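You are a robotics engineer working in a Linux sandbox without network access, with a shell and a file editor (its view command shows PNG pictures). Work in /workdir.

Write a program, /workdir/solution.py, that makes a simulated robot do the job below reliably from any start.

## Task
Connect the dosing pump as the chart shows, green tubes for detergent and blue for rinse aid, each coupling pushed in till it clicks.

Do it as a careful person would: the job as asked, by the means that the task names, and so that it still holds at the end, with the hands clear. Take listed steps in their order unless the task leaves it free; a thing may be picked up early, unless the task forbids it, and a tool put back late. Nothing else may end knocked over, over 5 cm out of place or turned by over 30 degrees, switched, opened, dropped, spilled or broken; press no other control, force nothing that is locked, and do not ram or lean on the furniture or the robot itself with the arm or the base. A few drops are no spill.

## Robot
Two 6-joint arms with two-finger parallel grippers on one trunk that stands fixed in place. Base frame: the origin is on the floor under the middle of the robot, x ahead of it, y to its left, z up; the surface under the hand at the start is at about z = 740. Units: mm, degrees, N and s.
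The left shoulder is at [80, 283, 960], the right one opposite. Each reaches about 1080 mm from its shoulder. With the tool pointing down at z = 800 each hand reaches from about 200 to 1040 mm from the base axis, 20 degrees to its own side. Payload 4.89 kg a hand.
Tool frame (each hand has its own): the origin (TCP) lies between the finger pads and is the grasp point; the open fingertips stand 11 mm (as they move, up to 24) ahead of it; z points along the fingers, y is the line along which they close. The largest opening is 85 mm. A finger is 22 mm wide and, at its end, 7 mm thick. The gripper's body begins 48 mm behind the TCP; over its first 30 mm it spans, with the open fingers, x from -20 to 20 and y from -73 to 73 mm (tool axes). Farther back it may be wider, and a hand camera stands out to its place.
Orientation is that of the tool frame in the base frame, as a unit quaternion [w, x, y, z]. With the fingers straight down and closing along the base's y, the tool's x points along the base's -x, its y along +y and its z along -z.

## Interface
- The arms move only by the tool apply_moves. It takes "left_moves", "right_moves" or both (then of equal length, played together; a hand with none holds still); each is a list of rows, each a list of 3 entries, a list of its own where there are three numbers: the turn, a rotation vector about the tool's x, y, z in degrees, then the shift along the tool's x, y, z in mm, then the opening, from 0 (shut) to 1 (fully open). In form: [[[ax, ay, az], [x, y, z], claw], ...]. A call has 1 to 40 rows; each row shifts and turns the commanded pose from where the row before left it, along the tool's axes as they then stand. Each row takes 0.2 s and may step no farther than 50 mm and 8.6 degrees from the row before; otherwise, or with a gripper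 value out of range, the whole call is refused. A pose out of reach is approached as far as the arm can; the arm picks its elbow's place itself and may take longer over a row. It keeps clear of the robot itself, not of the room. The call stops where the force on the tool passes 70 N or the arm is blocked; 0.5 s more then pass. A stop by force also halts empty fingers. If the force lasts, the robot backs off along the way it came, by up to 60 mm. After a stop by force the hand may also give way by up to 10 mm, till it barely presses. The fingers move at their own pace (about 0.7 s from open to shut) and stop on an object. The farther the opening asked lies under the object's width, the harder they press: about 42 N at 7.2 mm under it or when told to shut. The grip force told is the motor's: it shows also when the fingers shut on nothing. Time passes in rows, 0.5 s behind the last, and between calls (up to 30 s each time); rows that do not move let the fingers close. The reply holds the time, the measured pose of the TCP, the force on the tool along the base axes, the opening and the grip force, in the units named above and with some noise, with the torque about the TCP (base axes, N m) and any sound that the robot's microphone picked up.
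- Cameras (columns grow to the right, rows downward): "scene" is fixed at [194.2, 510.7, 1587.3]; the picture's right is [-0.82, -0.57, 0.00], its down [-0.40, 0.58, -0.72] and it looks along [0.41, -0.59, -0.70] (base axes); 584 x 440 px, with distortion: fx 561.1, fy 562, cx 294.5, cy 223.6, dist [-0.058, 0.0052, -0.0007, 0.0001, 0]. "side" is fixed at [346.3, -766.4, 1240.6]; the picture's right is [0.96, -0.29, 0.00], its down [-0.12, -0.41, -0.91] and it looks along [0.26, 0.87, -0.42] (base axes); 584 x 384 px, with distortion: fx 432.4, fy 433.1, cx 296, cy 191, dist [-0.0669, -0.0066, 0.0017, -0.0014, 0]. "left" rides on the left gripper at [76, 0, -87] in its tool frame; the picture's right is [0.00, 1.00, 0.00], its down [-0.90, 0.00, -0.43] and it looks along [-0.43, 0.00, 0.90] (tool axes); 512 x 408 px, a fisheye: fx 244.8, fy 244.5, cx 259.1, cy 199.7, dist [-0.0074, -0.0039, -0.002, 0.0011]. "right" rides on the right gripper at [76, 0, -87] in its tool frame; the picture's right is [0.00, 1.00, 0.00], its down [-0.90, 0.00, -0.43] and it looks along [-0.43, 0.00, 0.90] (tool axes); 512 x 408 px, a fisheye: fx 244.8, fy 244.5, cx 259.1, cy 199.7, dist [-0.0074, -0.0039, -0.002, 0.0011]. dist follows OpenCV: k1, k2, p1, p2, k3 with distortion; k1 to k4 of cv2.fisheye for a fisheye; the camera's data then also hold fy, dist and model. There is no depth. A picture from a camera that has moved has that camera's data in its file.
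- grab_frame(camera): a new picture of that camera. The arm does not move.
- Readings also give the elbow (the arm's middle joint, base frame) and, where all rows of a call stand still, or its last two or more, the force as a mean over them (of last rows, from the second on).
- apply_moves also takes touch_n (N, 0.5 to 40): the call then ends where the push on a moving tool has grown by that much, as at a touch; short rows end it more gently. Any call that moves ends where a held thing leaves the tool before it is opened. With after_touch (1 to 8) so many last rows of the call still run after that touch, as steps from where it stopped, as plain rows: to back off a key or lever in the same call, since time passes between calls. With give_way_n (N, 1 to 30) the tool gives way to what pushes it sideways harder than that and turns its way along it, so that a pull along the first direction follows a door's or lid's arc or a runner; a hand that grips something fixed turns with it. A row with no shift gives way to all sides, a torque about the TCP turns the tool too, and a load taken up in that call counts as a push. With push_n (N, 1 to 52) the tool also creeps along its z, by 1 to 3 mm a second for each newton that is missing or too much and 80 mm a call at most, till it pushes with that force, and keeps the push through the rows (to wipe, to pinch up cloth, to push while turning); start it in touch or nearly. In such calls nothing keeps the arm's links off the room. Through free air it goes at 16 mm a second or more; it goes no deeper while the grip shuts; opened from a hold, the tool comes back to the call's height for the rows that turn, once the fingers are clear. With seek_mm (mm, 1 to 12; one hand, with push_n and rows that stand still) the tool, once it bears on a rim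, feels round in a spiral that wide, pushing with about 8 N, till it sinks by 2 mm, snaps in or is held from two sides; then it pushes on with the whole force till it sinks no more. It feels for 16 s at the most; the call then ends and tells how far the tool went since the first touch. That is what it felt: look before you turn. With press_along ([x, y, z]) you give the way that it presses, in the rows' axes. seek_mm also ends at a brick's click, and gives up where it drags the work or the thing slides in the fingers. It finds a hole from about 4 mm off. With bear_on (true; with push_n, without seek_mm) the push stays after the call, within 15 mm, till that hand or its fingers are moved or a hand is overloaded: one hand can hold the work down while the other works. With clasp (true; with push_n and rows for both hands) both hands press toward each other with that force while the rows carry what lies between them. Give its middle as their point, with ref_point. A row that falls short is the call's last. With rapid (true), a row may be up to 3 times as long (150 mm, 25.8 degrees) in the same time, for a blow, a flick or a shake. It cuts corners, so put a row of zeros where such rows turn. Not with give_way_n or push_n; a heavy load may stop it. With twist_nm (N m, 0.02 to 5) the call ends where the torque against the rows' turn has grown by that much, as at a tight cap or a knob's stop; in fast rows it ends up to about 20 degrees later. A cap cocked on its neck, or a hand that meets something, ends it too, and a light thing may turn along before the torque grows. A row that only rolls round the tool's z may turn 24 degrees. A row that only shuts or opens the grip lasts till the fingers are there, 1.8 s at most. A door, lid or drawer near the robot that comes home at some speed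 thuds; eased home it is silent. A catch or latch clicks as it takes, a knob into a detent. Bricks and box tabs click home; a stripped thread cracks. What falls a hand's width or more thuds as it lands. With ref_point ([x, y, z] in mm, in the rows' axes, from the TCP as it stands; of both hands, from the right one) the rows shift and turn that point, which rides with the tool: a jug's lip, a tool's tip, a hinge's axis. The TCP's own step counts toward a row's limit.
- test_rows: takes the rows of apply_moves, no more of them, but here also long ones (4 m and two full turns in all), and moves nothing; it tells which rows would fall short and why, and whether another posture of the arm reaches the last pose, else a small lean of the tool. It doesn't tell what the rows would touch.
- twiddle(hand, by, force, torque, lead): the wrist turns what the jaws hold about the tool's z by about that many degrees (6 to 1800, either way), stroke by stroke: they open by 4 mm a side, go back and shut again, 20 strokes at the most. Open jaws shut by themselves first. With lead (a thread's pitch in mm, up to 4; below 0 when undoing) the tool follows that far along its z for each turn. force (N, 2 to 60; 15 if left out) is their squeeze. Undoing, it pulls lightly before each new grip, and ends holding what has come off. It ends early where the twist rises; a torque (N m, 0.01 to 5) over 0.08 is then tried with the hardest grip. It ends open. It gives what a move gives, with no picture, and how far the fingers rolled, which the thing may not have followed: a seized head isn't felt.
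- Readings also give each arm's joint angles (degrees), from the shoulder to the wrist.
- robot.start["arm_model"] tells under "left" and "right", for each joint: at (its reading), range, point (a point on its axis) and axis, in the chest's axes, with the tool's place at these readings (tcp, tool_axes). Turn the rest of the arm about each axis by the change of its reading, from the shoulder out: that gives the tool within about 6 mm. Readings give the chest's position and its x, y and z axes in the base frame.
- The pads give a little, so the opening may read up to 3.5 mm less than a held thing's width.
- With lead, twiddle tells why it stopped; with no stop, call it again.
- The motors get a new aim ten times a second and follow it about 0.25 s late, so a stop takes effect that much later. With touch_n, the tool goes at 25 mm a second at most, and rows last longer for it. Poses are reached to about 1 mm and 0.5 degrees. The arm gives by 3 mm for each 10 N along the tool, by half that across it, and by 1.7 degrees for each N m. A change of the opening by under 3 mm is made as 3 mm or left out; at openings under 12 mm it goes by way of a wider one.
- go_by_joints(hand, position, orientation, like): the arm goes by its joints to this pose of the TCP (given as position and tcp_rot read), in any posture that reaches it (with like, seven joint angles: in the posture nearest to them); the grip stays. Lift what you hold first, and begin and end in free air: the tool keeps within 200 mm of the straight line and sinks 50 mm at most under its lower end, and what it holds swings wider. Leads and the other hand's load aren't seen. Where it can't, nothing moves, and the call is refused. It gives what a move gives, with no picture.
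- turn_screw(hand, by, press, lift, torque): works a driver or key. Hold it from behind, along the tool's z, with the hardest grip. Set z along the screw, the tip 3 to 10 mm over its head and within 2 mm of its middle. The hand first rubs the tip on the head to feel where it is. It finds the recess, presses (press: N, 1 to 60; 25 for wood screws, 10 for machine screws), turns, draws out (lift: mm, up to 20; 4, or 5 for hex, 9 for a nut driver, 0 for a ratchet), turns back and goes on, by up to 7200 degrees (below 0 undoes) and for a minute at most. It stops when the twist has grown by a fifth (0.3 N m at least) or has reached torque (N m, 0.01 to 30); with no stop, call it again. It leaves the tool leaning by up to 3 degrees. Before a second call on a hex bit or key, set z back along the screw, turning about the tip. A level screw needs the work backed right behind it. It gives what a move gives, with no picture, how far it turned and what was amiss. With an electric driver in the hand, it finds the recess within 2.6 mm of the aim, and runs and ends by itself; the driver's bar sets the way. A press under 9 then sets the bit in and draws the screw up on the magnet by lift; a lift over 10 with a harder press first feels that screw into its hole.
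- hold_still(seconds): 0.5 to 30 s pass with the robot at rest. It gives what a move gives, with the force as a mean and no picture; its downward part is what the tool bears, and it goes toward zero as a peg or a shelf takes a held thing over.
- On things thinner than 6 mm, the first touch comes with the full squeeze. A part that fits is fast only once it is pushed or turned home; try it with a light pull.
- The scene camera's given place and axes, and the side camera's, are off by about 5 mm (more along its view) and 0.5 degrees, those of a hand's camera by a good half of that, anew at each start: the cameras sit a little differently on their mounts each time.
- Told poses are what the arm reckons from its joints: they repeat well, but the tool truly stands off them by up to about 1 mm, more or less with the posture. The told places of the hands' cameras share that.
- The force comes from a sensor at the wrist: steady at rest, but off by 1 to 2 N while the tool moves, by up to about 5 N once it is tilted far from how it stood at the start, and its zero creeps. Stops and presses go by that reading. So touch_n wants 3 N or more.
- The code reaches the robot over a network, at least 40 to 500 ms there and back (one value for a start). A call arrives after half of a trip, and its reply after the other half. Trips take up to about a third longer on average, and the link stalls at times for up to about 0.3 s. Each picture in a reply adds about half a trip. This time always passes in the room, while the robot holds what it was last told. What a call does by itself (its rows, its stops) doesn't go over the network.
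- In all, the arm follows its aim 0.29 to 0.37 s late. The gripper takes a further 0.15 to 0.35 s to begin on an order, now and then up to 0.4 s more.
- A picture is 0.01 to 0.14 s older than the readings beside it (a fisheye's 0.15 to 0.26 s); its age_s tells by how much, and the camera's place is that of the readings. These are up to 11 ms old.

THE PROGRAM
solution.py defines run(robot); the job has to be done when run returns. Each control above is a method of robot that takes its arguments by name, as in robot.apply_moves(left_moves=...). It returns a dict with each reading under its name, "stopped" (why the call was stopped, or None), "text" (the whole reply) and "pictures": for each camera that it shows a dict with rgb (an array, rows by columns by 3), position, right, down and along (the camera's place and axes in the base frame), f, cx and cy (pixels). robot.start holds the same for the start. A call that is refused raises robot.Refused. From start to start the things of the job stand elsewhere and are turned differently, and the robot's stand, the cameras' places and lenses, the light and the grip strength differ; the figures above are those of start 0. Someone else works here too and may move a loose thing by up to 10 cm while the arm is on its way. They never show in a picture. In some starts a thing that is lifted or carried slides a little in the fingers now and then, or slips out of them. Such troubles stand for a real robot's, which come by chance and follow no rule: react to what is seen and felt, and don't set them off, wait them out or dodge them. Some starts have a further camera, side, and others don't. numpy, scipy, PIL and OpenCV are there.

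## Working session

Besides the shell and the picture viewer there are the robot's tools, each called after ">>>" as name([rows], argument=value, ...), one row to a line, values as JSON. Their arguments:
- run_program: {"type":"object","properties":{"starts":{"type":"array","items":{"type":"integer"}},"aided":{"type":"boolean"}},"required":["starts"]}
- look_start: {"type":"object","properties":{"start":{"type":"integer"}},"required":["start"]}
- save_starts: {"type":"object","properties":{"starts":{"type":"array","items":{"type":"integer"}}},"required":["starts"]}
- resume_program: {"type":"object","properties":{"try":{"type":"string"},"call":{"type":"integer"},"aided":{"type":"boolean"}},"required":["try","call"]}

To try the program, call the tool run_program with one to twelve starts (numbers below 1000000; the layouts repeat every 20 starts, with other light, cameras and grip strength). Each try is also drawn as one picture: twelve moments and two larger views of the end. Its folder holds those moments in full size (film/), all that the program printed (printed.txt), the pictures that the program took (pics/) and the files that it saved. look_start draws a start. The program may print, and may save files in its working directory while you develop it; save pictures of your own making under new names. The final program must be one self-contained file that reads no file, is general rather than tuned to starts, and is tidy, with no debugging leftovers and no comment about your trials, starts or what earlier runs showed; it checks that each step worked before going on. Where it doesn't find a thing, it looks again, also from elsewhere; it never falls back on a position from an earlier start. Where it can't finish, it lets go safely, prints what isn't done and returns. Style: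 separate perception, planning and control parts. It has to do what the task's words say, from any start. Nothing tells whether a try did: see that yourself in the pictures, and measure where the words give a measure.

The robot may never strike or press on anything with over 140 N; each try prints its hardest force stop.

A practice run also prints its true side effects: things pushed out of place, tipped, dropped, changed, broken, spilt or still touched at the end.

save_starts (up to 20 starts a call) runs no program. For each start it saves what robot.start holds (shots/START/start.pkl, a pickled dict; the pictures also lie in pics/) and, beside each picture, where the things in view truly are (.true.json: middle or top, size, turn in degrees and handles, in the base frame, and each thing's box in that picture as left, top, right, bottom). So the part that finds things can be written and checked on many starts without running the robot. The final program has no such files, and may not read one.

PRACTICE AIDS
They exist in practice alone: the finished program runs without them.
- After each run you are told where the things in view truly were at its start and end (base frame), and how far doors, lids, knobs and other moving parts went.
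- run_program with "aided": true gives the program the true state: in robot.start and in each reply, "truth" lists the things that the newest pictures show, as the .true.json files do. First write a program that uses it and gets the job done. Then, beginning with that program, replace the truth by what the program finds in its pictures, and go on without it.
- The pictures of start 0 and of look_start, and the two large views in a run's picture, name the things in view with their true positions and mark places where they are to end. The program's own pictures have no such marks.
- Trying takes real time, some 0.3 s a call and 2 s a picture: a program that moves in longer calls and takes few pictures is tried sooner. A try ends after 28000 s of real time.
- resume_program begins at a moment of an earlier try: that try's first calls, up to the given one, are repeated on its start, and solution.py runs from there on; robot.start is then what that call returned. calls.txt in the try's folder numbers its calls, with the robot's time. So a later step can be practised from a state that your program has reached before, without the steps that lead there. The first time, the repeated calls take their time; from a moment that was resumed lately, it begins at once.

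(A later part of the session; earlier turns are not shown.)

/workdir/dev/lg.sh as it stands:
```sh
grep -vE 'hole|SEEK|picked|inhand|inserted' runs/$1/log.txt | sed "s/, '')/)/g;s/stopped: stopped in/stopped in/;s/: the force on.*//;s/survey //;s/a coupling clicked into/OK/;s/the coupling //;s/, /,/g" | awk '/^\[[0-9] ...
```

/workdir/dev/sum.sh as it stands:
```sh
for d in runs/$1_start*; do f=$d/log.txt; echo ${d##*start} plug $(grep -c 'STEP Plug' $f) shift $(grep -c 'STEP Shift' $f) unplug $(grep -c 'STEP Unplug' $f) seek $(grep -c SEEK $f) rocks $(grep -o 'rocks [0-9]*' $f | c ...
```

>>> run_program(starts=[100,101,102,104,107,108,110,111,114,115,116,117])

```text
start 100: the program ran to its end; ended at 1040 s after 405 calls; force stops 0; side effects: none; picture: runs/015_start100/film.png
truly, at the start (base frame, mm): green dosing tube middle [613.0, 172.0, 744.0]; green coupling middle [559.0, 54.0, 748.0], turned -179.0 degrees; green coupling middle [609.0, 42.0, 748.0], turned -130.0 degrees; green dosing tube middle [638.0, 283.0, 745.0]; green coupling middle [602.0, 172.0, 748.0], turned -3.0 degrees; green coupling middle [648.0, 150.0, 748.0], turned -44.0 degrees; blue dosing tube middle [545.0, -279.0, 744.0]; blue coupling middle [464.0, -178.0, 748.0], turned -134.0 degrees; blue coupling middle [510.0, -154.0, 748.0], turned -119.0 degrees; blue dosing tube middle [591.0, -160.0, 744.0]; blue coupling middle [513.0, -56.0, 748.0], turned -136.0 degrees; blue coupling middle [561.0, -34.0, 748.0], turned -121.0 degrees; rinse aid box middle [711.0, -305.0, 825.0], turned -86.0 degrees; detergent box middle [707.0, 389.0, 825.0], turned -74.0 degrees; steel baffle middle [665.0, -534.0, 749.0], turned -90.0 degrees; steel baffle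 middle [665.0, -596.0, 749.0], turned -90.0 degrees
truly, at the end (base frame, mm): green dosing tube middle [555.0, 226.0, 762.0]; green coupling middle [679.0, 114.0, 780.0], turned -72.0 degrees; green coupling middle [648.0, 372.0, 780.0], turned 72.0 degrees; green dosing tube middle [562.0, 127.0, 764.0]; green coupling middle [680.0, 62.0, 780.0], turned 44.0 degrees; green coupling middle [680.0, 230.0, 780.0], turned 156.0 degrees; blue dosing tube middle [556.0, -111.0, 761.0]; blue coupling middle [680.0, -54.0, 780.0], turned -161.0 degrees; blue coupling middle [680.0, -170.0, 780.0], turned -169.0 degrees; blue dosing tube middle [570.0, -154.0, 761.0]; blue coupling middle [680.0, -2.0, 780.0], turned 107.0 degrees; blue coupling middle [649.0, -309.0, 780.0], turned 136.0 degrees; detergent box middle [711.0, 389.0, 825.0], turned -75.0 degrees; rinse aid box middle [713.0, -305.0, 825.0], turned -85.0 degrees; steel baffle middle [665.0, -534.0, 749.0], turned -90.0 degrees; steel baffle middle [665.0, -596.0, 749.0], turned -90.0 degrees
All four tubes are connected.

start 101: the program ran to its end; ended at 924 s after 377 calls; force stops 0; side effects: none; picture: runs/015_start101/film.png
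truly, at the start (base frame, mm): green dosing tube middle [482.0, 98.0, 744.0]; green coupling middle [485.0, -32.0, 748.0], turned -153.0 degrees; green coupling middle [536.0, -21.0, 748.0], turned -100.0 degrees; green dosing tube middle [687.0, 57.0, 744.0]; green coupling middle [618.0, -50.0, 748.0], turned -171.0 degrees; green coupling middle [665.0, -72.0, 748.0], turned -136.0 degrees; blue dosing tube middle [503.0, -378.0, 744.0]; blue coupling middle [482.0, -250.0, 748.0], turned -163.0 degrees; blue coupling middle [534.0, -252.0, 748.0], turned -149.0 degrees; blue dosing tube middle [617.0, -295.0, 744.0]; blue coupling middle [570.0, -174.0, 748.0], turned -151.0 degrees; blue coupling middle [621.0, -166.0, 748.0], turned -137.0 degrees; rinse aid box middle [761.0, -387.0, 825.0], turned -102.0 degrees; detergent box middle [789.0, 236.0, 825.0], turned -95.0 degrees; steel baffle middle [715.0, -634.0, 749.0], turned -90.0 degrees
truly, at the end (base frame, mm): green dosing tube middle [614.0, 129.0, 761.0]; green coupling middle [730.0, 14.0, 780.0], turned 64.0 degrees; green coupling middle [724.0, 242.0, 780.0], turned -17.0 degrees; green dosing tube middle [609.0, 41.0, 761.0]; green coupling middle [730.0, -38.0, 780.0], turned 34.0 degrees; green coupling middle [730.0, 130.0, 779.0], turned -3.0 degrees; blue dosing tube middle [606.0, -211.0, 762.0]; blue coupling middle [730.0, -154.0, 780.0], turned -180.0 degrees; blue coupling middle [730.0, -270.0, 779.0], turned 173.0 degrees; blue dosing tube middle [608.0, -226.0, 761.0]; blue coupling middle [730.0, -102.0, 780.0], turned 6.0 degrees; blue coupling middle [698.0, -373.0, 780.0], turned 108.0 degrees; rinse aid box middle [761.0, -387.0, 825.0], turned -102.0 degrees; detergent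 box middle [789.0, 236.0, 825.0], turned -95.0 degrees; steel baffle middle [715.0, -634.0, 749.0], turned -90.0 degrees; steel baffle middle [715.0, -696.0, 749.0], turned -90.0 degrees
All four tubes are connected.

start 102: the program ran to its end; ended at 930 s after 391 calls; force stops 0; side effects: none; picture: runs/015_start102/film.png
truly, at the start (base frame, mm): green dosing tube middle [469.0, 120.0, 744.0]; green coupling middle [489.0, -8.0, 748.0], turned -146.0 degrees; green coupling middle [537.0, 10.0, 748.0], turned -109.0 degrees; green dosing tube middle [627.0, 220.0, 744.0]; green coupling middle [595.0, 94.0, 748.0], turned -169.0 degrees; green coupling middle [647.0, 92.0, 748.0], turned -131.0 degrees; blue dosing tube middle [472.0, -212.0, 744.0]; blue coupling middle [437.0, -87.0, 748.0], turned -156.0 degrees; blue coupling middle [489.0, -83.0, 748.0], turned -142.0 degrees; blue dosing tube middle [627.0, -330.0, 744.0]; blue coupling middle [580.0, -217.0, 748.0], turned -123.0 degrees; blue coupling middle [629.0, -198.0, 748.0], turned -137.0 degrees; detergent box middle [724.0, 310.0, 825.0], turned -62.0 degrees; rinse aid box middle [716.0, -349.0, 825.0], turned -67.0 degrees
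truly, at the end (base frame, mm): green dosing tube middle [560.0, 150.0, 762.0]; green coupling middle [679.0, 64.0, 780.0], turned 86.0 degrees; green coupling middle [669.0, 281.0, 780.0], turned -48.0 degrees; green dosing tube middle [559.0, 95.0, 763.0]; green coupling middle [680.0, 12.0, 780.0], turned -52.0 degrees; green coupling middle [680.0, 180.0, 780.0], turned -75.0 degrees; blue dosing tube middle [586.0, -221.0, 762.0]; blue coupling middle [680.0, -53.0, 780.0], turned 160.0 degrees; blue coupling middle [662.0, -373.0, 780.0], turned 174.0 degrees; blue dosing tube middle [558.0, -151.0, 763.0]; blue coupling middle [680.0, -104.0, 780.0], turned 92.0 degrees; blue coupling middle [680.0, -220.0, 780.0], turned -129.0 degrees; rinse aid box middle [721.0, -347.0, 825.0], turned -65.0 degrees; detergent box middle [727.0, 311.0, 825.0], turned -63.0 degrees; steel baffle middle [665.0, -584.0, 749.0], turned -90.0 degrees; steel baffle middle [665.0, -646.0, 749.0], turned -90.0 degrees
All four tubes are connected.

start 104: the program ran to its end; ended at 851 s after 385 calls; force stops 0; side effects: none; picture: runs/015_start104/film.png
truly, at the start (base frame, mm): green dosing tube middle [434.0, 185.0, 744.0]; green coupling middle [462.0, 76.0, 748.0], turned -163.0 degrees; green coupling middle [513.0, 79.0, 748.0], turned -52.0 degrees; green dosing tube middle [478.0, 330.0, 744.0]; green coupling middle [451.0, 203.0, 748.0], turned -116.0 degrees; green coupling middle [503.0, 202.0, 748.0], turned -117.0 degrees; blue dosing tube middle [395.0, -273.0, 744.0]; blue coupling middle [377.0, -145.0, 748.0], turned -164.0 degrees; blue coupling middle [429.0, -148.0, 748.0], turned -174.0 degrees; blue dosing tube middle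 [452.0, -148.0, 744.0]; blue coupling middle [415.0, -20.0, 748.0], turned -109.0 degrees; blue coupling middle [465.0, -32.0, 748.0], turned -165.0 degrees; rinse aid box middle [617.0, -281.0, 825.0], turned -101.0 degrees; detergent box middle [639.0, 383.0, 825.0], turned -87.0 degrees; tube chart middle [852.0, 61.0, 873.0], turned -90.0 degrees; steel baffle middle [565.0, -534.0, 749.0], turned -90.0 degrees
truly, at the end (base frame, mm): green dosing tube middle [476.0, 233.0, 762.0]; green coupling middle [580.0, 114.0, 780.0], turned -62.0 degrees; green coupling middle [575.0, 379.0, 780.0], turned 56.0 degrees; green dosing tube middle [459.0, 145.0, 761.0]; green coupling middle [580.0, 62.0, 780.0], turned 43.0 degrees; green coupling middle [580.0, 230.0, 779.0], turned -12.0 degrees; blue dosing tube middle [457.0, -112.0, 762.0]; blue coupling middle [580.0, -54.0, 780.0], turned 107.0 degrees; blue coupling middle [580.0, -170.0, 780.0], turned -151.0 degrees; blue dosing tube middle [466.0, -136.0, 761.0]; blue coupling middle [580.0, -2.0, 780.0], turned 143.0 degrees; blue coupling middle [558.0, -270.0, 780.0], turned -126.0 degrees; rinse aid box middle [622.0, -281.0, 825.0], turned -100.0 degrees; detergent box middle [640.0, 383.0, 825.0], turned -87.0 degrees; steel baffle middle [565.0, -534.0, 749.0], turned -90.0 degrees; steel baffle middle [565.0, -596.0, 749.0], turned -90.0 degrees
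All four tubes are connected.

start 107: the program ran to its end; ended at 894 s after 379 calls; force stops 0; side effects: none; picture: runs/015_start107/film.png
truly, at the start (base frame, mm): green dosing tube middle [536.0, 180.0, 751.0]; green coupling middle [447.0, 85.0, 748.0], turned 178.0 degrees; green coupling middle [493.0, 61.0, 748.0], turned -28.0 degrees; green dosing tube middle [512.0, 286.0, 744.0]; green coupling middle [535.0, 159.0, 748.0], turned -122.0 degrees; green coupling middle [584.0, 178.0, 748.0], turned 19.0 degrees; blue dosing tube middle [459.0, -151.0, 744.0]; blue coupling middle [486.0, -25.0, 748.0], turned 176.0 degrees; blue coupling middle [534.0, -46.0, 748.0], turned -170.0 degrees; blue dosing tube middle [545.0, -268.0, 744.0]; blue coupling middle [563.0, -139.0, 748.0], turned 180.0 degrees; blue coupling middle [612.0, -157.0, 748.0], turned -166.0 degrees; detergent box middle [702.0, 333.0, 825.0], turned -84.0 degrees; rinse aid box middle [704.0, -306.0, 825.0], turned -86.0 degrees
truly, at the end (base frame, mm): green dosing tube middle [545.0, 216.0, 763.0]; green coupling middle [680.0, 114.0, 780.0], turned 28.0 degrees; green coupling middle [644.0, 330.0, 780.0], turned -47.0 degrees; green dosing tube middle [559.0, 145.0, 762.0]; green coupling middle [680.0, 62.0, 780.0], turned 61.0 degrees; green coupling middle [680.0, 230.0, 780.0], turned 10.0 degrees; blue dosing tube middle [567.0, -154.0, 761.0]; blue coupling middle [680.0, -3.0, 780.0], turned -148.0 degrees; blue coupling middle [642.0, -310.0, 780.0], turned -135.0 degrees; blue dosing tube middle [556.0, -111.0, 761.0]; blue coupling middle [680.0, -54.0, 780.0], turned 123.0 degrees; blue coupling middle [680.0, -170.0, 780.0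], turned 156.0 degrees; rinse aid box middle [706.0, -305.0, 825.0], turned -85.0 degrees; detergent box middle [709.0, 335.0, 825.0], turned -86.0 degrees; steel baffle middle [665.0, -534.0, 749.0], turned -90.0 degrees; steel baffle middle [665.0, -596.0, 749.0], turned -90.0 degrees
All four tubes are connected.

start 108: the program ran to its end; ended at 1174 s after 510 calls; force stops 0; side effects: none; picture: runs/015_start108/film.png
truly, at the start (base frame, mm): green dosing tube middle [340.0, 406.0, 744.0]; green coupling middle [351.0, 276.0, 748.0], turned -150.0 degrees; green coupling middle [401.0, 291.0, 748.0], turned 6.0 degrees; green dosing tube middle [434.0, 249.0, 744.0]; green coupling middle [441.0, 116.0, 748.0], turned -129.0 degrees; green coupling middle [486.0, 142.0, 748.0], turned -32.0 degrees; blue dosing tube middle [416.0, -106.0, 744.0]; blue coupling middle [404.0, 23.0, 748.0], turned -167.0 degrees; blue coupling middle [456.0, 17.0, 748.0], turned -153.0 degrees; blue dosing tube middle [518.0, -178.0, 744.0]; blue coupling middle [501.0, -50.0, 748.0], turned -164.0 degrees; blue coupling middle [553.0, -53.0, 748.0], turned -150.0 degrees; rinse aid box middle [607.0, -254.0, 825.0], turned -104.0 degrees; detergent box middle [624.0, 410.0, 825.0], turned -90.0 degrees; tube chart middle [846.0, 32.0, 873.0], turned -96.0 degrees
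truly, at the end (base frame, mm): green dosing tube middle [457.0, 187.0, 768.0]; green coupling middle [580.0, 112.0, 780.0], turned -89.0 degrees; green coupling middle [577.0, 280.0, 780.0], turned -91.0 degrees; green dosing tube middle [441.0, 311.0, 768.0]; green coupling middle [578.0, 165.0, 780.0], turned 79.0 degrees; green coupling middle [499.0, 437.0, 780.0], turned 81.0 degrees; blue dosing tube middle [461.0, -84.0, 761.0]; blue coupling middle [580.0, 48.0, 780.0], turned 139.0 degrees; blue coupling middle [545.0, -240.0, 780.0], turned -170.0 degrees; blue dosing tube middle [456.0, -61.0, 761.0]; blue coupling middle [580.0, -4.0, 780.0], turned -175.0 degrees; blue coupling middle [580.0, -120.0, 780.0], turned -149.0 degrees; detergent box middle [565.0, 428.0, 825.0], turned -98.0 degrees; rinse aid box middle [608.0, -255.0, 825.0], turned -103.0 degrees; steel baffle middle [565.0, -484.0, 749.0], turned -90.0 degrees; steel baffle middle [565.0, -546.0, 749.0], turned -90.0 degrees
All four tubes are connected.

start 110: the program ran to its end; ended at 916 s after 420 calls; force stops 0; side effects: none; picture: runs/015_start110/film.png
truly, at the start (base frame, mm): green dosing tube middle [694.0, 117.0, 744.0]; green coupling middle [643.0, -3.0, 748.0], turned -178.0 degrees; green coupling middle [694.0, -13.0, 748.0], turned -140.0 degrees; green dosing tube middle [500.0, 109.0, 744.0]; green coupling middle [548.0, -11.0, 748.0], turned -129.0 degrees; green coupling middle [591.0, 17.0, 748.0], turned -83.0 degrees; blue dosing tube middle [553.0, -219.0, 744.0]; blue coupling middle [606.0, -101.0, 748.0], turned 164.0 degrees; blue coupling middle [648.0, -131.0, 748.0], turned 178.0 degrees; blue dosing tube middle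 [565.0, -360.0, 744.0]; blue coupling middle [609.0, -238.0, 748.0], turned 168.0 degrees; blue coupling middle [653.0, -265.0, 748.0], turned -178.0 degrees; detergent box middle [734.0, 273.0, 825.0], turned -90.0 degrees; rinse aid box middle [768.0, -378.0, 825.0], turned -91.0 degrees
truly, at the end (base frame, mm): green dosing tube middle [609.0, 44.0, 762.0]; green coupling middle [730.0, -38.0, 780.0], turned -36.0 degrees; green coupling middle [730.0, 130.0, 779.0], turned -20.0 degrees; green dosing tube middle [593.0, 133.0, 762.0]; green coupling middle [730.0, 15.0, 780.0], turned -31.0 degrees; green coupling middle [671.0, 272.0, 780.0], turned 29.0 degrees; blue dosing tube middle [607.0, -221.0, 762.0]; blue coupling middle [730.0, -154.0, 780.0], turned 121.0 degrees; blue coupling middle [730.0, -270.0, 780.0], turned -144.0 degrees; blue dosing tube middle [613.0, -236.0, 761.0]; blue coupling middle [730.0, -102.0, 780.0], turned 135.0 degrees; blue coupling middle [705.0, -377.0, 780.0], turned -152.0 degrees; detergent box middle [735.0, 273.0, 825.0], turned -90.0 degrees; rinse aid box middle [770.0, -378.0, 825.0], turned -90.0 degrees; steel baffle middle [715.0, -634.0, 749.0], turned -90.0 degrees; steel baffle middle [715.0, -696.0, 749.0], turned -90.0 degrees
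All four tubes are connected.

start 111: the program ran to its end; ended at 931 s after 418 calls; force stops 0; side effects: none; picture: runs/015_start111/film.png
truly, at the start (base frame, mm): green dosing tube middle [464.0, 284.0, 744.0]; green coupling middle [416.0, 164.0, 748.0], turned -177.0 degrees; green coupling middle [467.0, 155.0, 748.0], turned -139.0 degrees; green dosing tube middle [553.0, 375.0, 744.0]; green coupling middle [530.0, 250.0, 748.0], turned -147.0 degrees; green coupling middle [582.0, 247.0, 748.0], turned -56.0 degrees; blue dosing tube middle [389.0, -185.0, 744.0]; blue coupling middle [386.0, -55.0, 748.0], turned -173.0 degrees; blue coupling middle [437.0, -64.0, 748.0], turned -156.0 degrees; blue dosing tube middle [591.0, -81.0, 744.0]; blue coupling middle [521.0, 21.0, 748.0], turned -109.0 degrees; blue coupling middle [565.0, 49.0, 748.0], turned -106.0 degrees; detergent box middle [640.0, 395.0, 825.0], turned -99.0 degrees; rinse aid box middle [657.0, -261.0, 825.0], turned -84.0 degrees
truly, at the end (base frame, mm): green dosing tube middle [495.0, 278.0, 761.0]; green coupling middle [630.0, 164.0, 780.0], turned 22.0 degrees; green coupling middle [578.0, 404.0, 780.0], turned 17.0 degrees; green dosing tube middle [509.0, 190.0, 762.0]; green coupling middle [629.0, 112.0, 779.0], turned -28.0 degrees; green coupling middle [629.0, 280.0, 779.0], turned -32.0 degrees; blue dosing tube middle [514.0, -100.0, 761.0]; blue coupling middle [629.0, 47.0, 780.0], turned -103.0 degrees; blue coupling middle [592.0, -256.0, 780.0], turned 82.0 degrees; blue dosing tube middle [507.0, -54.0, 762.0]; blue coupling middle [630.0, -4.0, 780.0], turned 171.0 degrees; blue coupling middle [630.0, -120.0, 780.0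], turned 91.0 degrees; detergent box middle [642.0, 394.0, 825.0], turned -99.0 degrees; rinse aid box middle [657.0, -256.0, 825.0], turned -89.0 degrees; steel baffle middle [615.0, -484.0, 749.0], turned -90.0 degrees; steel baffle middle [615.0, -546.0, 749.0], turned -90.0 degrees
All four tubes are connected.

start 114: the program ran to its end; ended at 1135 s after 485 calls; force stops 0; side effects: none; picture: runs/015_start114/film.png
truly, at the start (base frame, mm): green dosing tube middle [515.0, 150.0, 744.0]; green coupling middle [530.0, 21.0, 748.0], turned -146.0 degrees; green coupling middle [579.0, 38.0, 748.0], turned -126.0 degrees; green dosing tube middle [678.0, 182.0, 771.0]; green coupling middle [585.0, 110.0, 749.0], turned -98.0 degrees; green coupling middle [605.0, 104.0, 748.0], turned -121.0 degrees; blue dosing tube middle [485.0, -202.0, 744.0]; blue coupling middle [449.0, -77.0, 748.0], turned -156.0 degrees; blue coupling middle [501.0, -73.0, 748.0], turned -142.0 degrees; blue dosing tube middle [576.0, -339.0, 744.0]; blue coupling middle [537.0, -216.0, 748.0], turned -155.0 degrees; blue coupling middle [589.0, -210.0, 748.0], turned -140.0 degrees; rinse aid box middle [678.0, -339.0, 825.0], turned -71.0 degrees; detergent box middle [692.0, 291.0, 825.0], turned -90.0 degrees; steel baffle middle [615.0, -584.0, 749.0], turned -90.0 degrees
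truly, at the end (base frame, mm): green dosing tube middle [515.0, 177.0, 763.0]; green coupling middle [630.0, 64.0, 780.0], turned 159.0 degrees; green coupling middle [628.0, 291.0, 780.0], turned -91.0 degrees; green dosing tube middle [516.0, 125.0, 775.0]; green coupling middle [630.0, 12.0, 780.0], turned -68.0 degrees; green coupling middle [630.0, 180.0, 779.0], turned -40.0 degrees; blue dosing tube middle [525.0, -206.0, 761.0]; blue coupling middle [629.0, -53.0, 780.0], turned 117.0 degrees; blue coupling middle [613.0, -350.0, 780.0], turned 101.0 degrees; blue dosing tube middle [506.0, -162.0, 761.0]; blue coupling middle [630.0, -104.0, 780.0], turned 168.0 degrees; blue coupling middle [630.0, -220.0, 780.0], turned -148.0 degrees; rinse aid box middle [677.0, -335.0, 825.0], turned -76.0 degrees; detergent box middle [693.0, 291.0, 825.0], turned -91.0 degrees; steel baffle middle [615.0, -584.0, 749.0], turned -90.0 degrees; steel baffle middle [615.0, -646.0, 749.0], turned -90.0 degrees
All four tubes are connected.

start 115: the program ran to its end; ended at 898 s after 404 calls; force stops 0; side effects: none; picture: runs/015_start115/film.png
truly, at the start (base frame, mm): green dosing tube middle [594.0, 315.0, 744.0]; green coupling middle [607.0, 190.0, 748.0], turned -127.0 degrees; green coupling middle [646.0, 195.0, 748.0], turned -119.0 degrees; green dosing tube middle [591.0, 220.0, 746.0]; green coupling middle [560.0, 94.0, 748.0], turned -178.0 degrees; green coupling middle [630.0, 93.0, 748.0], turned -173.0 degrees; blue dosing tube middle [624.0, -173.0, 745.0]; blue coupling middle [600.0, -69.0, 748.0], turned 103.0 degrees; blue coupling middle [644.0, -41.0, 748.0], turned -168.0 degrees; blue dosing tube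 middle [663.0, -264.0, 744.0]; blue coupling middle [619.0, -151.0, 748.0], turned -55.0 degrees; blue coupling middle [667.0, -130.0, 748.0], turned -29.0 degrees; rinse aid box middle [748.0, -356.0, 825.0], turned -100.0 degrees; detergent box middle [734.0, 284.0, 825.0], turned -89.0 degrees; steel baffle middle [715.0, -584.0, 749.0], turned -90.0 degrees; steel baffle middle [715.0, -646.0, 749.0], turned -90.0 degrees
truly, at the end (base frame, mm): green dosing tube middle [609.0, 95.0, 762.0]; green coupling middle [730.0, 12.0, 780.0], turned -32.0 degrees; green coupling middle [730.0, 180.0, 780.0], turned -179.0 degrees; green dosing tube middle [594.0, 160.0, 762.0]; green coupling middle [730.0, 64.0, 780.0], turned 17.0 degrees; green coupling middle [684.0, 285.0, 780.0], turned 77.0 degrees; blue dosing tube middle [619.0, -170.0, 760.0]; blue coupling middle [730.0, -52.0, 780.0], turned 104.0 degrees; blue coupling middle [685.0, -345.0, 780.0], turned 172.0 degrees; blue dosing tube middle [608.0, -145.0, 761.0]; blue coupling middle [730.0, -104.0, 780.0], turned 141.0 degrees; blue coupling middle [730.0, -220.0, 780.0], turned 119.0 degrees; rinse aid box middle [749.0, -356.0, 825.0], turned -100.0 degrees; detergent box middle [749.0, 292.0, 825.0], turned -85.0 degrees; steel baffle middle [715.0, -584.0, 749.0], turned -90.0 degrees; steel baffle middle [715.0, -646.0, 749.0], turned -90.0 degrees
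All four tubes are connected.

start 116: the program ran to its end; ended at 758 s after 351 calls; force stops 0; side effects: none; picture: runs/015_start116/film.png
truly, at the start (base frame, mm): green dosing tube middle [446.0, 145.0, 744.0]; green coupling middle [426.0, 16.0, 748.0], turned -164.0 degrees; green coupling middle [478.0, 19.0, 748.0], turned -12.0 degrees; green dosing tube middle [510.0, 66.0, 744.0]; green coupling middle [512.0, -67.0, 748.0], turned -134.0 degrees; green coupling middle [559.0, -46.0, 748.0], turned -70.0 degrees; blue dosing tube middle [455.0, -287.0, 744.0]; blue coupling middle [402.0, -169.0, 748.0], turned -148.0 degrees; blue coupling middle [453.0, -158.0, 748.0], turned -130.0 degrees; blue dosing tube middle [568.0, -387.0, 744.0]; blue coupling middle [520.0, -271.0, 748.0], turned -129.0 degrees; blue coupling middle [570.0, -256.0, 748.0], turned -115.0 degrees; detergent box middle [678.0, 255.0, 825.0], turned -104.0 degrees; rinse aid box middle [668.0, -395.0, 825.0], turned -96.0 degrees; tube chart middle [872.0, -74.0, 873.0], turned -88.0 degrees
truly, at the end (base frame, mm): green dosing tube middle [509.0, 46.0, 762.0]; green coupling middle [630.0, -38.0, 780.0], turned -4.0 degrees; green coupling middle [630.0, 130.0, 780.0], turned -15.0 degrees; green dosing tube middle [517.0, 152.0, 761.0]; green coupling middle [630.0, 14.0, 780.0], turned -77.0 degrees; green coupling middle [615.0, 271.0, 780.0], turned -32.0 degrees; blue dosing tube middle [516.0, -239.0, 761.0]; blue coupling middle [630.0, -102.0, 780.0], turned -162.0 degrees; blue coupling middle [606.0, -388.0, 780.0], turned 24.0 degrees; blue dosing tube middle [507.0, -202.0, 761.0]; blue coupling middle [630.0, -154.0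, 780.0], turned -155.0 degrees; blue coupling middle [630.0, -270.0, 780.0], turned -131.0 degrees; rinse aid box middle [670.0, -395.0, 825.0], turned -95.0 degrees; detergent box middle [678.0, 255.0, 825.0], turned -104.0 degrees; steel baffle middle [615.0, -634.0, 749.0], turned -90.0 degrees; steel baffle middle [615.0, -696.0, 749.0], turned -90.0 degrees
All four tubes are connected.

start 117: the program ran to its end; ended at 768 s after 353 calls; force stops 0; side effects: none; picture: runs/015_start117/film.png
truly, at the start (base frame, mm): green dosing tube middle [611.0, 343.0, 744.0]; green coupling middle [550.0, 227.0, 748.0], turned -180.0 degrees; green coupling middle [601.0, 214.0, 748.0], turned -160.0 degrees; green dosing tube middle [679.0, 422.0, 764.0]; green coupling middle [684.0, 294.0, 750.0], turned -176.0 degrees; green coupling middle [756.0, 318.0, 748.0], turned -149.0 degrees; blue dosing tube middle [700.0, -53.0, 747.0]; blue coupling middle [655.0, 52.0, 748.0], turned 22.0 degrees; blue coupling middle [699.0, 79.0, 748.0], turned -120.0 degrees; blue dosing tube middle [703.0, -243.0, 744.0]; blue coupling middle [684.0, -116.0, 748.0], turned -104.0 degrees; blue coupling middle [736.0, -117.0, 748.0], turned -44.0 degrees; detergent box middle [786.0, 413.0, 825.0], turned -83.0 degrees; rinse aid box middle [801.0, -267.0, 825.0], turned -106.0 degrees
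truly, at the end (base frame, mm): green dosing tube middle [641.0, 268.0, 761.0]; green coupling middle [780.0, 164.0, 780.0], turned 27.0 degrees; green coupling middle [723.0, 404.0, 780.0], turned -26.0 degrees; green dosing tube middle [659.0, 196.0, 767.0]; green coupling middle [780.0, 280.0, 780.0], turned 115.0 degrees; green coupling middle [780.0, 112.0, 780.0], turned -118.0 degrees; blue dosing tube middle [663.0, -81.0, 761.0]; blue coupling middle [780.0, 48.0, 780.0], turned -129.0 degrees; blue coupling middle [740.0, -249.0, 780.0], turned 17.0 degrees; blue dosing tube middle [656.0, -58.0, 761.0]; blue coupling middle [780.0, -4.0, 779.0], turned 174.0 degrees; blue coupling middle [780.0, -120.0, 780.0], turned -156.0 degrees; detergent box middle [788.0, 413.0, 825.0], turned -83.0 degrees; rinse aid box middle [802.0, -267.0, 825.0], turned -106.0 degrees; steel baffle middle [765.0, -484.0, 749.0], turned -90.0 degrees; steel baffle middle [765.0, -546.0, 749.0], turned -90.0 degrees
All four tubes are connected.
```

```bash
cd /workdir; ls; wc -l src/*.py; sh dev/sum.sh 015 2>&1 | tail -60
```

```text
__pycache__
dev
pics
runs
shots
solution.py
src
start0
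view
  105 src/p0_head.py
  215 src/p1_view.py
  143 src/p2_row.py
  281 src/p3_tubes.py
  184 src/p4_plan.py
  219 src/p5_steps.py
  125 src/p6_ctrl.py
  362 src/p7_job.py
 1634 total
100 plug 8 shift 3 unplug 0 seek 3 rocks 43114163 holeNone 1
      [61] green: the left arm was stopped in row 5 (left hand)
101 plug 8 shift 2 unplug 0 seek 2 rocks 13111115 holeNone 0
102 plug 8 shift 2 unplug 0 seek 3 rocks 41114143 holeNone 1
      [61] green: the left arm was stopped in row 4 (left hand)
104 plug 8 shift 2 unplug 0 seek 3 rocks 41611421 holeNone 1
107 plug 8 shift 2 unplug 0 seek 0 rocks 44116111 holeNone 1
108 plug 10 shift 7 unplug 0 seek 2 rocks 11111111 holeNone 1
      [75] green: the left arm was stopped in row 4 (left hand)
      [75] green: the left arm was stopped in row 1 (left hand)
      [85] green: the left arm was stopped in row 4 (left hand)
110 plug 9 shift 3 unplug 0 seek 2 rocks 11111115 holeNone 2
      [29] blue: the right arm was stopped in row 6 (right hand)
111 plug 8 shift 4 unplug 0 seek 4 rocks 11111155 holeNone 1
      [24] blue: the right arm was stopped in row 4 (right hand)
114 plug 9 shift 7 unplug 0 seek 3 rocks 11111114 holeNone 1
      [24] blue: the right arm was stopped in row 4 (right hand)
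      [69] green: there is no room for the hand
115 plug 8 shift 3 unplug 0 seek 3 rocks 11411413 holeNone 1
116 plug 8 shift 1 unplug 0 seek 1 rocks 11111111 holeNone 1
117 plug 8 shift 1 unplug 0 seek 0 rocks 11111111 holeNone 1
```

```bash
cd /workdir; sh dev/lg.sh 015_start108 2>&1 | head -150
```

```text
[10] blue t 50.5 [(-132,-50,-30,83),(-184,-45,-30,84),(-88,-117,-32,87),(-35,-121,-31,85)] | Plug box |   HOLD ([76.0,38.0,179.0],np.int64(-90),np.int64(45),74,3) 0.2 | OK box
[18] blue t 161.5 ['box',(-120,-100,-31,50),(-87,-118,-31,85),(-35,-121,-32,85)] | Plug IN | OK IN
[24] blue t 222.8 ['IN','box',(-88,-118,-31,86),(-36,-121,-31,86)] | Plug OUT | OK OUT
[30] blue t 315.3 ['IN','box','OUT',(-154,-286,-32,-71)] | Plug injector | OK injector
[36] blue t 375.6 ['IN','box','OUT','injector']
[44] green t 421.6 [(-236,188,-31,-75),(-188,202,-32,-79),(-99,50,-31,-62),(-144,24,-31,-62)] | Plug box |   HOLD ([76.0,-38.0,179.0],np.int64(75),np.int64(45),74,3) 0.1 | OK box
[52] green t 538.2 ['box',(-195,167,-31,-66),(-187,201,-31,-76),(-237,187,-31,-76)] | Shift 
[55] green t 580.1 ['box',(-188,173,-32,-64),(-237,188,-31,-75),(-205,186,-31,-118)] | Shift 
[58] green t 624.0 ['box',(-186,220,-31,-61),(-237,189,-32,-76),(-168,223,-31,-68)] | Shift 
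[61] green t 664.3 ['box',(-169,228,-32,-64),(-237,188,-32,-76),(-147,231,-31,-57)] | Shift 
[64] green t 708.6 ['box',(-153,244,-32,-59),(-237,189,-32,-75),(-120,249,-30,-46)] | Shift 
[67] green t 753.2 ['box',(-97,201,-32,-36),(-237,188,-31,-75),(-110,245,-32,-49)] | Plug IN | OK IN
[73] green t 814.2 ['IN','box',(-237,189,-32,-76),(-113,248,-32,-52)] | Plug injector | the left arm was stopped in row 4 (left hand) | the left arm was stopped in row 1 (left hand)
[78] green t 875.7 ['IN','box',(-222,226,-32,-63),(-154,256,-32,-59)] | Plug injector | OK injector
[84] green t 970.2 ['IN','box','injector',(-11,238,-31,29)] | Plug OUT | the left arm was stopped in row 4 (left hand)
[88] green t 1001.8 ['IN','box','injector',(-12,238,-30,29)] | Shift 
[91] green t 1042.0 ['IN','box','injector',(-19,214,-25,25,'lost')] | Shift 
[94] green t 1084.4 ['IN','box','injector',(-72,267,-30,52)] | Plug OUT | OK OUT
[100] green t 1151.4 ['IN','box','OUT','injector']
[103] blue t 1167.6 ['IN','box','OUT','injector'] | All four tubes are connected. | real 1363 cpu 87
```

```bash
cd /workdir; ls runs | tail -15; ls runs/015_start108; cat runs/015_start108/printed.txt | tail -40; cat dev/lg.sh dev/mv.sh; sed -n 1,60p dev/svs.py
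```

```text
014_start45
014_start46
014_start49
015_start100
015_start101
015_start102
015_start104
015_start107
015_start108
015_start110
015_start111
015_start114
015_start115
015_start116
015_start117
calls.txt
film
film.png
log.txt
moves.txt
pics
printed.txt
snap000.pkl
snap001.pkl
snap002.pkl
snap003.pkl
snap004.pkl
snap005.pkl
snap006.pkl
snap007.pkl
snap008.pkl
snap009.pkl
snap010.pkl
snap011.pkl
snap012.pkl
snap013.pkl
snap014.pkl
snap015.pkl
snap016.pkl
snap017.pkl
snap018.pkl
snap019.pkl
snap020.pkl
snap021.pkl
snap022.pkl
snap023.pkl
snap024.pkl
snap025.pkl
snap026.pkl
snap027.pkl
snap028.pkl
snap029.pkl
snap030.pkl
snap031.pkl
snap032.pkl
snap033.pkl
snap034.pkl
snap035.pkl
snap036.pkl
snap037.pkl
snap038.pkl
snap039.pkl
snap040.pkl
snap041.pkl
snap042.pkl
snap043.pkl
snap044.pkl
snap045.pkl
snap046.pkl
snap047.pkl
snap048.pkl
snap049.pkl
snap050.pkl
snap051.pkl
snap052.pkl
snap053.pkl
snap054.pkl
snap055.pkl
snap056.pkl
snap057.pkl
snap058.pkl
snap059.pkl
snap060.pkl
snap061.pkl
snap062.pkl
snap063.pkl
snap064.pkl
snap065.pkl
snap066.pkl
snap067.pkl
snap068.pkl
snap069.pkl
snap070.pkl
snap071.pkl
snap072.pkl
snap073.pkl
snap074.pkl
snap075.pkl
snap076.pkl
snap077.pkl
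snap078.pkl
snap079.pkl
snap080.pkl
snap081.pkl
snap082.pkl
snap083.pkl
snap084.pkl
snap085.pkl
snap086.pkl
snap087.pkl
snap088.pkl
snap089.pkl
snap090.pkl
snap091.pkl
snap092.pkl
snap093.pkl
snap094.pkl
snap095.pkl
snap096.pkl
snap097.pkl
snap098.pkl
snap099.pkl
snap100.pkl
snap101.pkl
snap102.pkl
solution.py
surveys.pkl
All four tubes are connected.
grep -vE 'hole|SEEK|picked|inhand|inserted' runs/$1/log.txt | sed "s/, '')/)/g;s/stopped: stopped in/stopped in/;s/: the force on.*//;s/survey //;s/a coupling clicked into/OK/;s/the coupling //;s/, /,/g" | awk '/^\[[0-9]*\] (blue|green) t/{printf "\n%s",$0;next}{sub(/^\[[0-9]*\] /,"");sub(/^(blue|green): /,"");sub(/STEP /,"");printf " | %s",$0}' | sed 's/ box \[[^]]*\] [-0-9]*//' | cut -c1-200 | sed -n "${2:-1,200}p"
r=$1; shift; for n in "$@"; do grep -A1 "^\[$n\]" runs/$r/moves.txt | grep -v '^--' | awk '/^ *err/{sub(/^ */," ");printf "%s",$0;next}{printf "\n%s",$0}' | grep "^\[$n\]" | sed -E "s/stop=stopped in row ([0-9]+) \([a-z ]*\): ([a-z ]{0,34})[^[]*/STOP \1 \2/;s/stop=None//;s/'//g;s/ \[\]//;s/ T=\[[^]]*\]//;s/  +/ /g" | cut -c1-210; done
# python3 dev/svs.py cols run[:a-b] ...   survey pictures with what was seen and chosen
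from lib import *
from types import SimpleNamespace as NS
ims=[];labs=[];N=int(sys.argv[1])
for spec in sys.argv[2:]:
    run,_,rg=spec.partition(':');L=list(enumerate(pickle.load(open(f'runs/{run}/surveys.pkl','rb'))))
    if rg: a,_,b=rg.partition('-');L=L[int(a):int(b or a)+1]
    for k,d in L:
        v=sview(load1(f"runs/{run}/snap{d['snaps'][1]:03d}.pkl"));p=Frame(*d['pump']);side=COLOURS[d['col']]
        E=[End(Frame(*e['frame']),e['port'],e['path'],None,e['shown']) for e in d['ends']]
        for e,x in zip(E,d['ends']): e.other=E[x['other']]
        im=show_ends(v,p,side,E);s=d['step']
        if s: show_step(im,p,side,NS(end=NS(frame=Frame(*s['end']))) if 'end' in s else NS(grip=Pose(*s['grip']),goal=Pose(*s['goal'])))
        ims.append(im);labs.append(f"{run[9:]}:{k} [{d['snaps'][0]}] {s['kind']+' '+s['port'] if s else ''}")
cv2.imwrite('view/a.png',mont(ims,N,1 if N<=4 else 4.2/N,labs))
```

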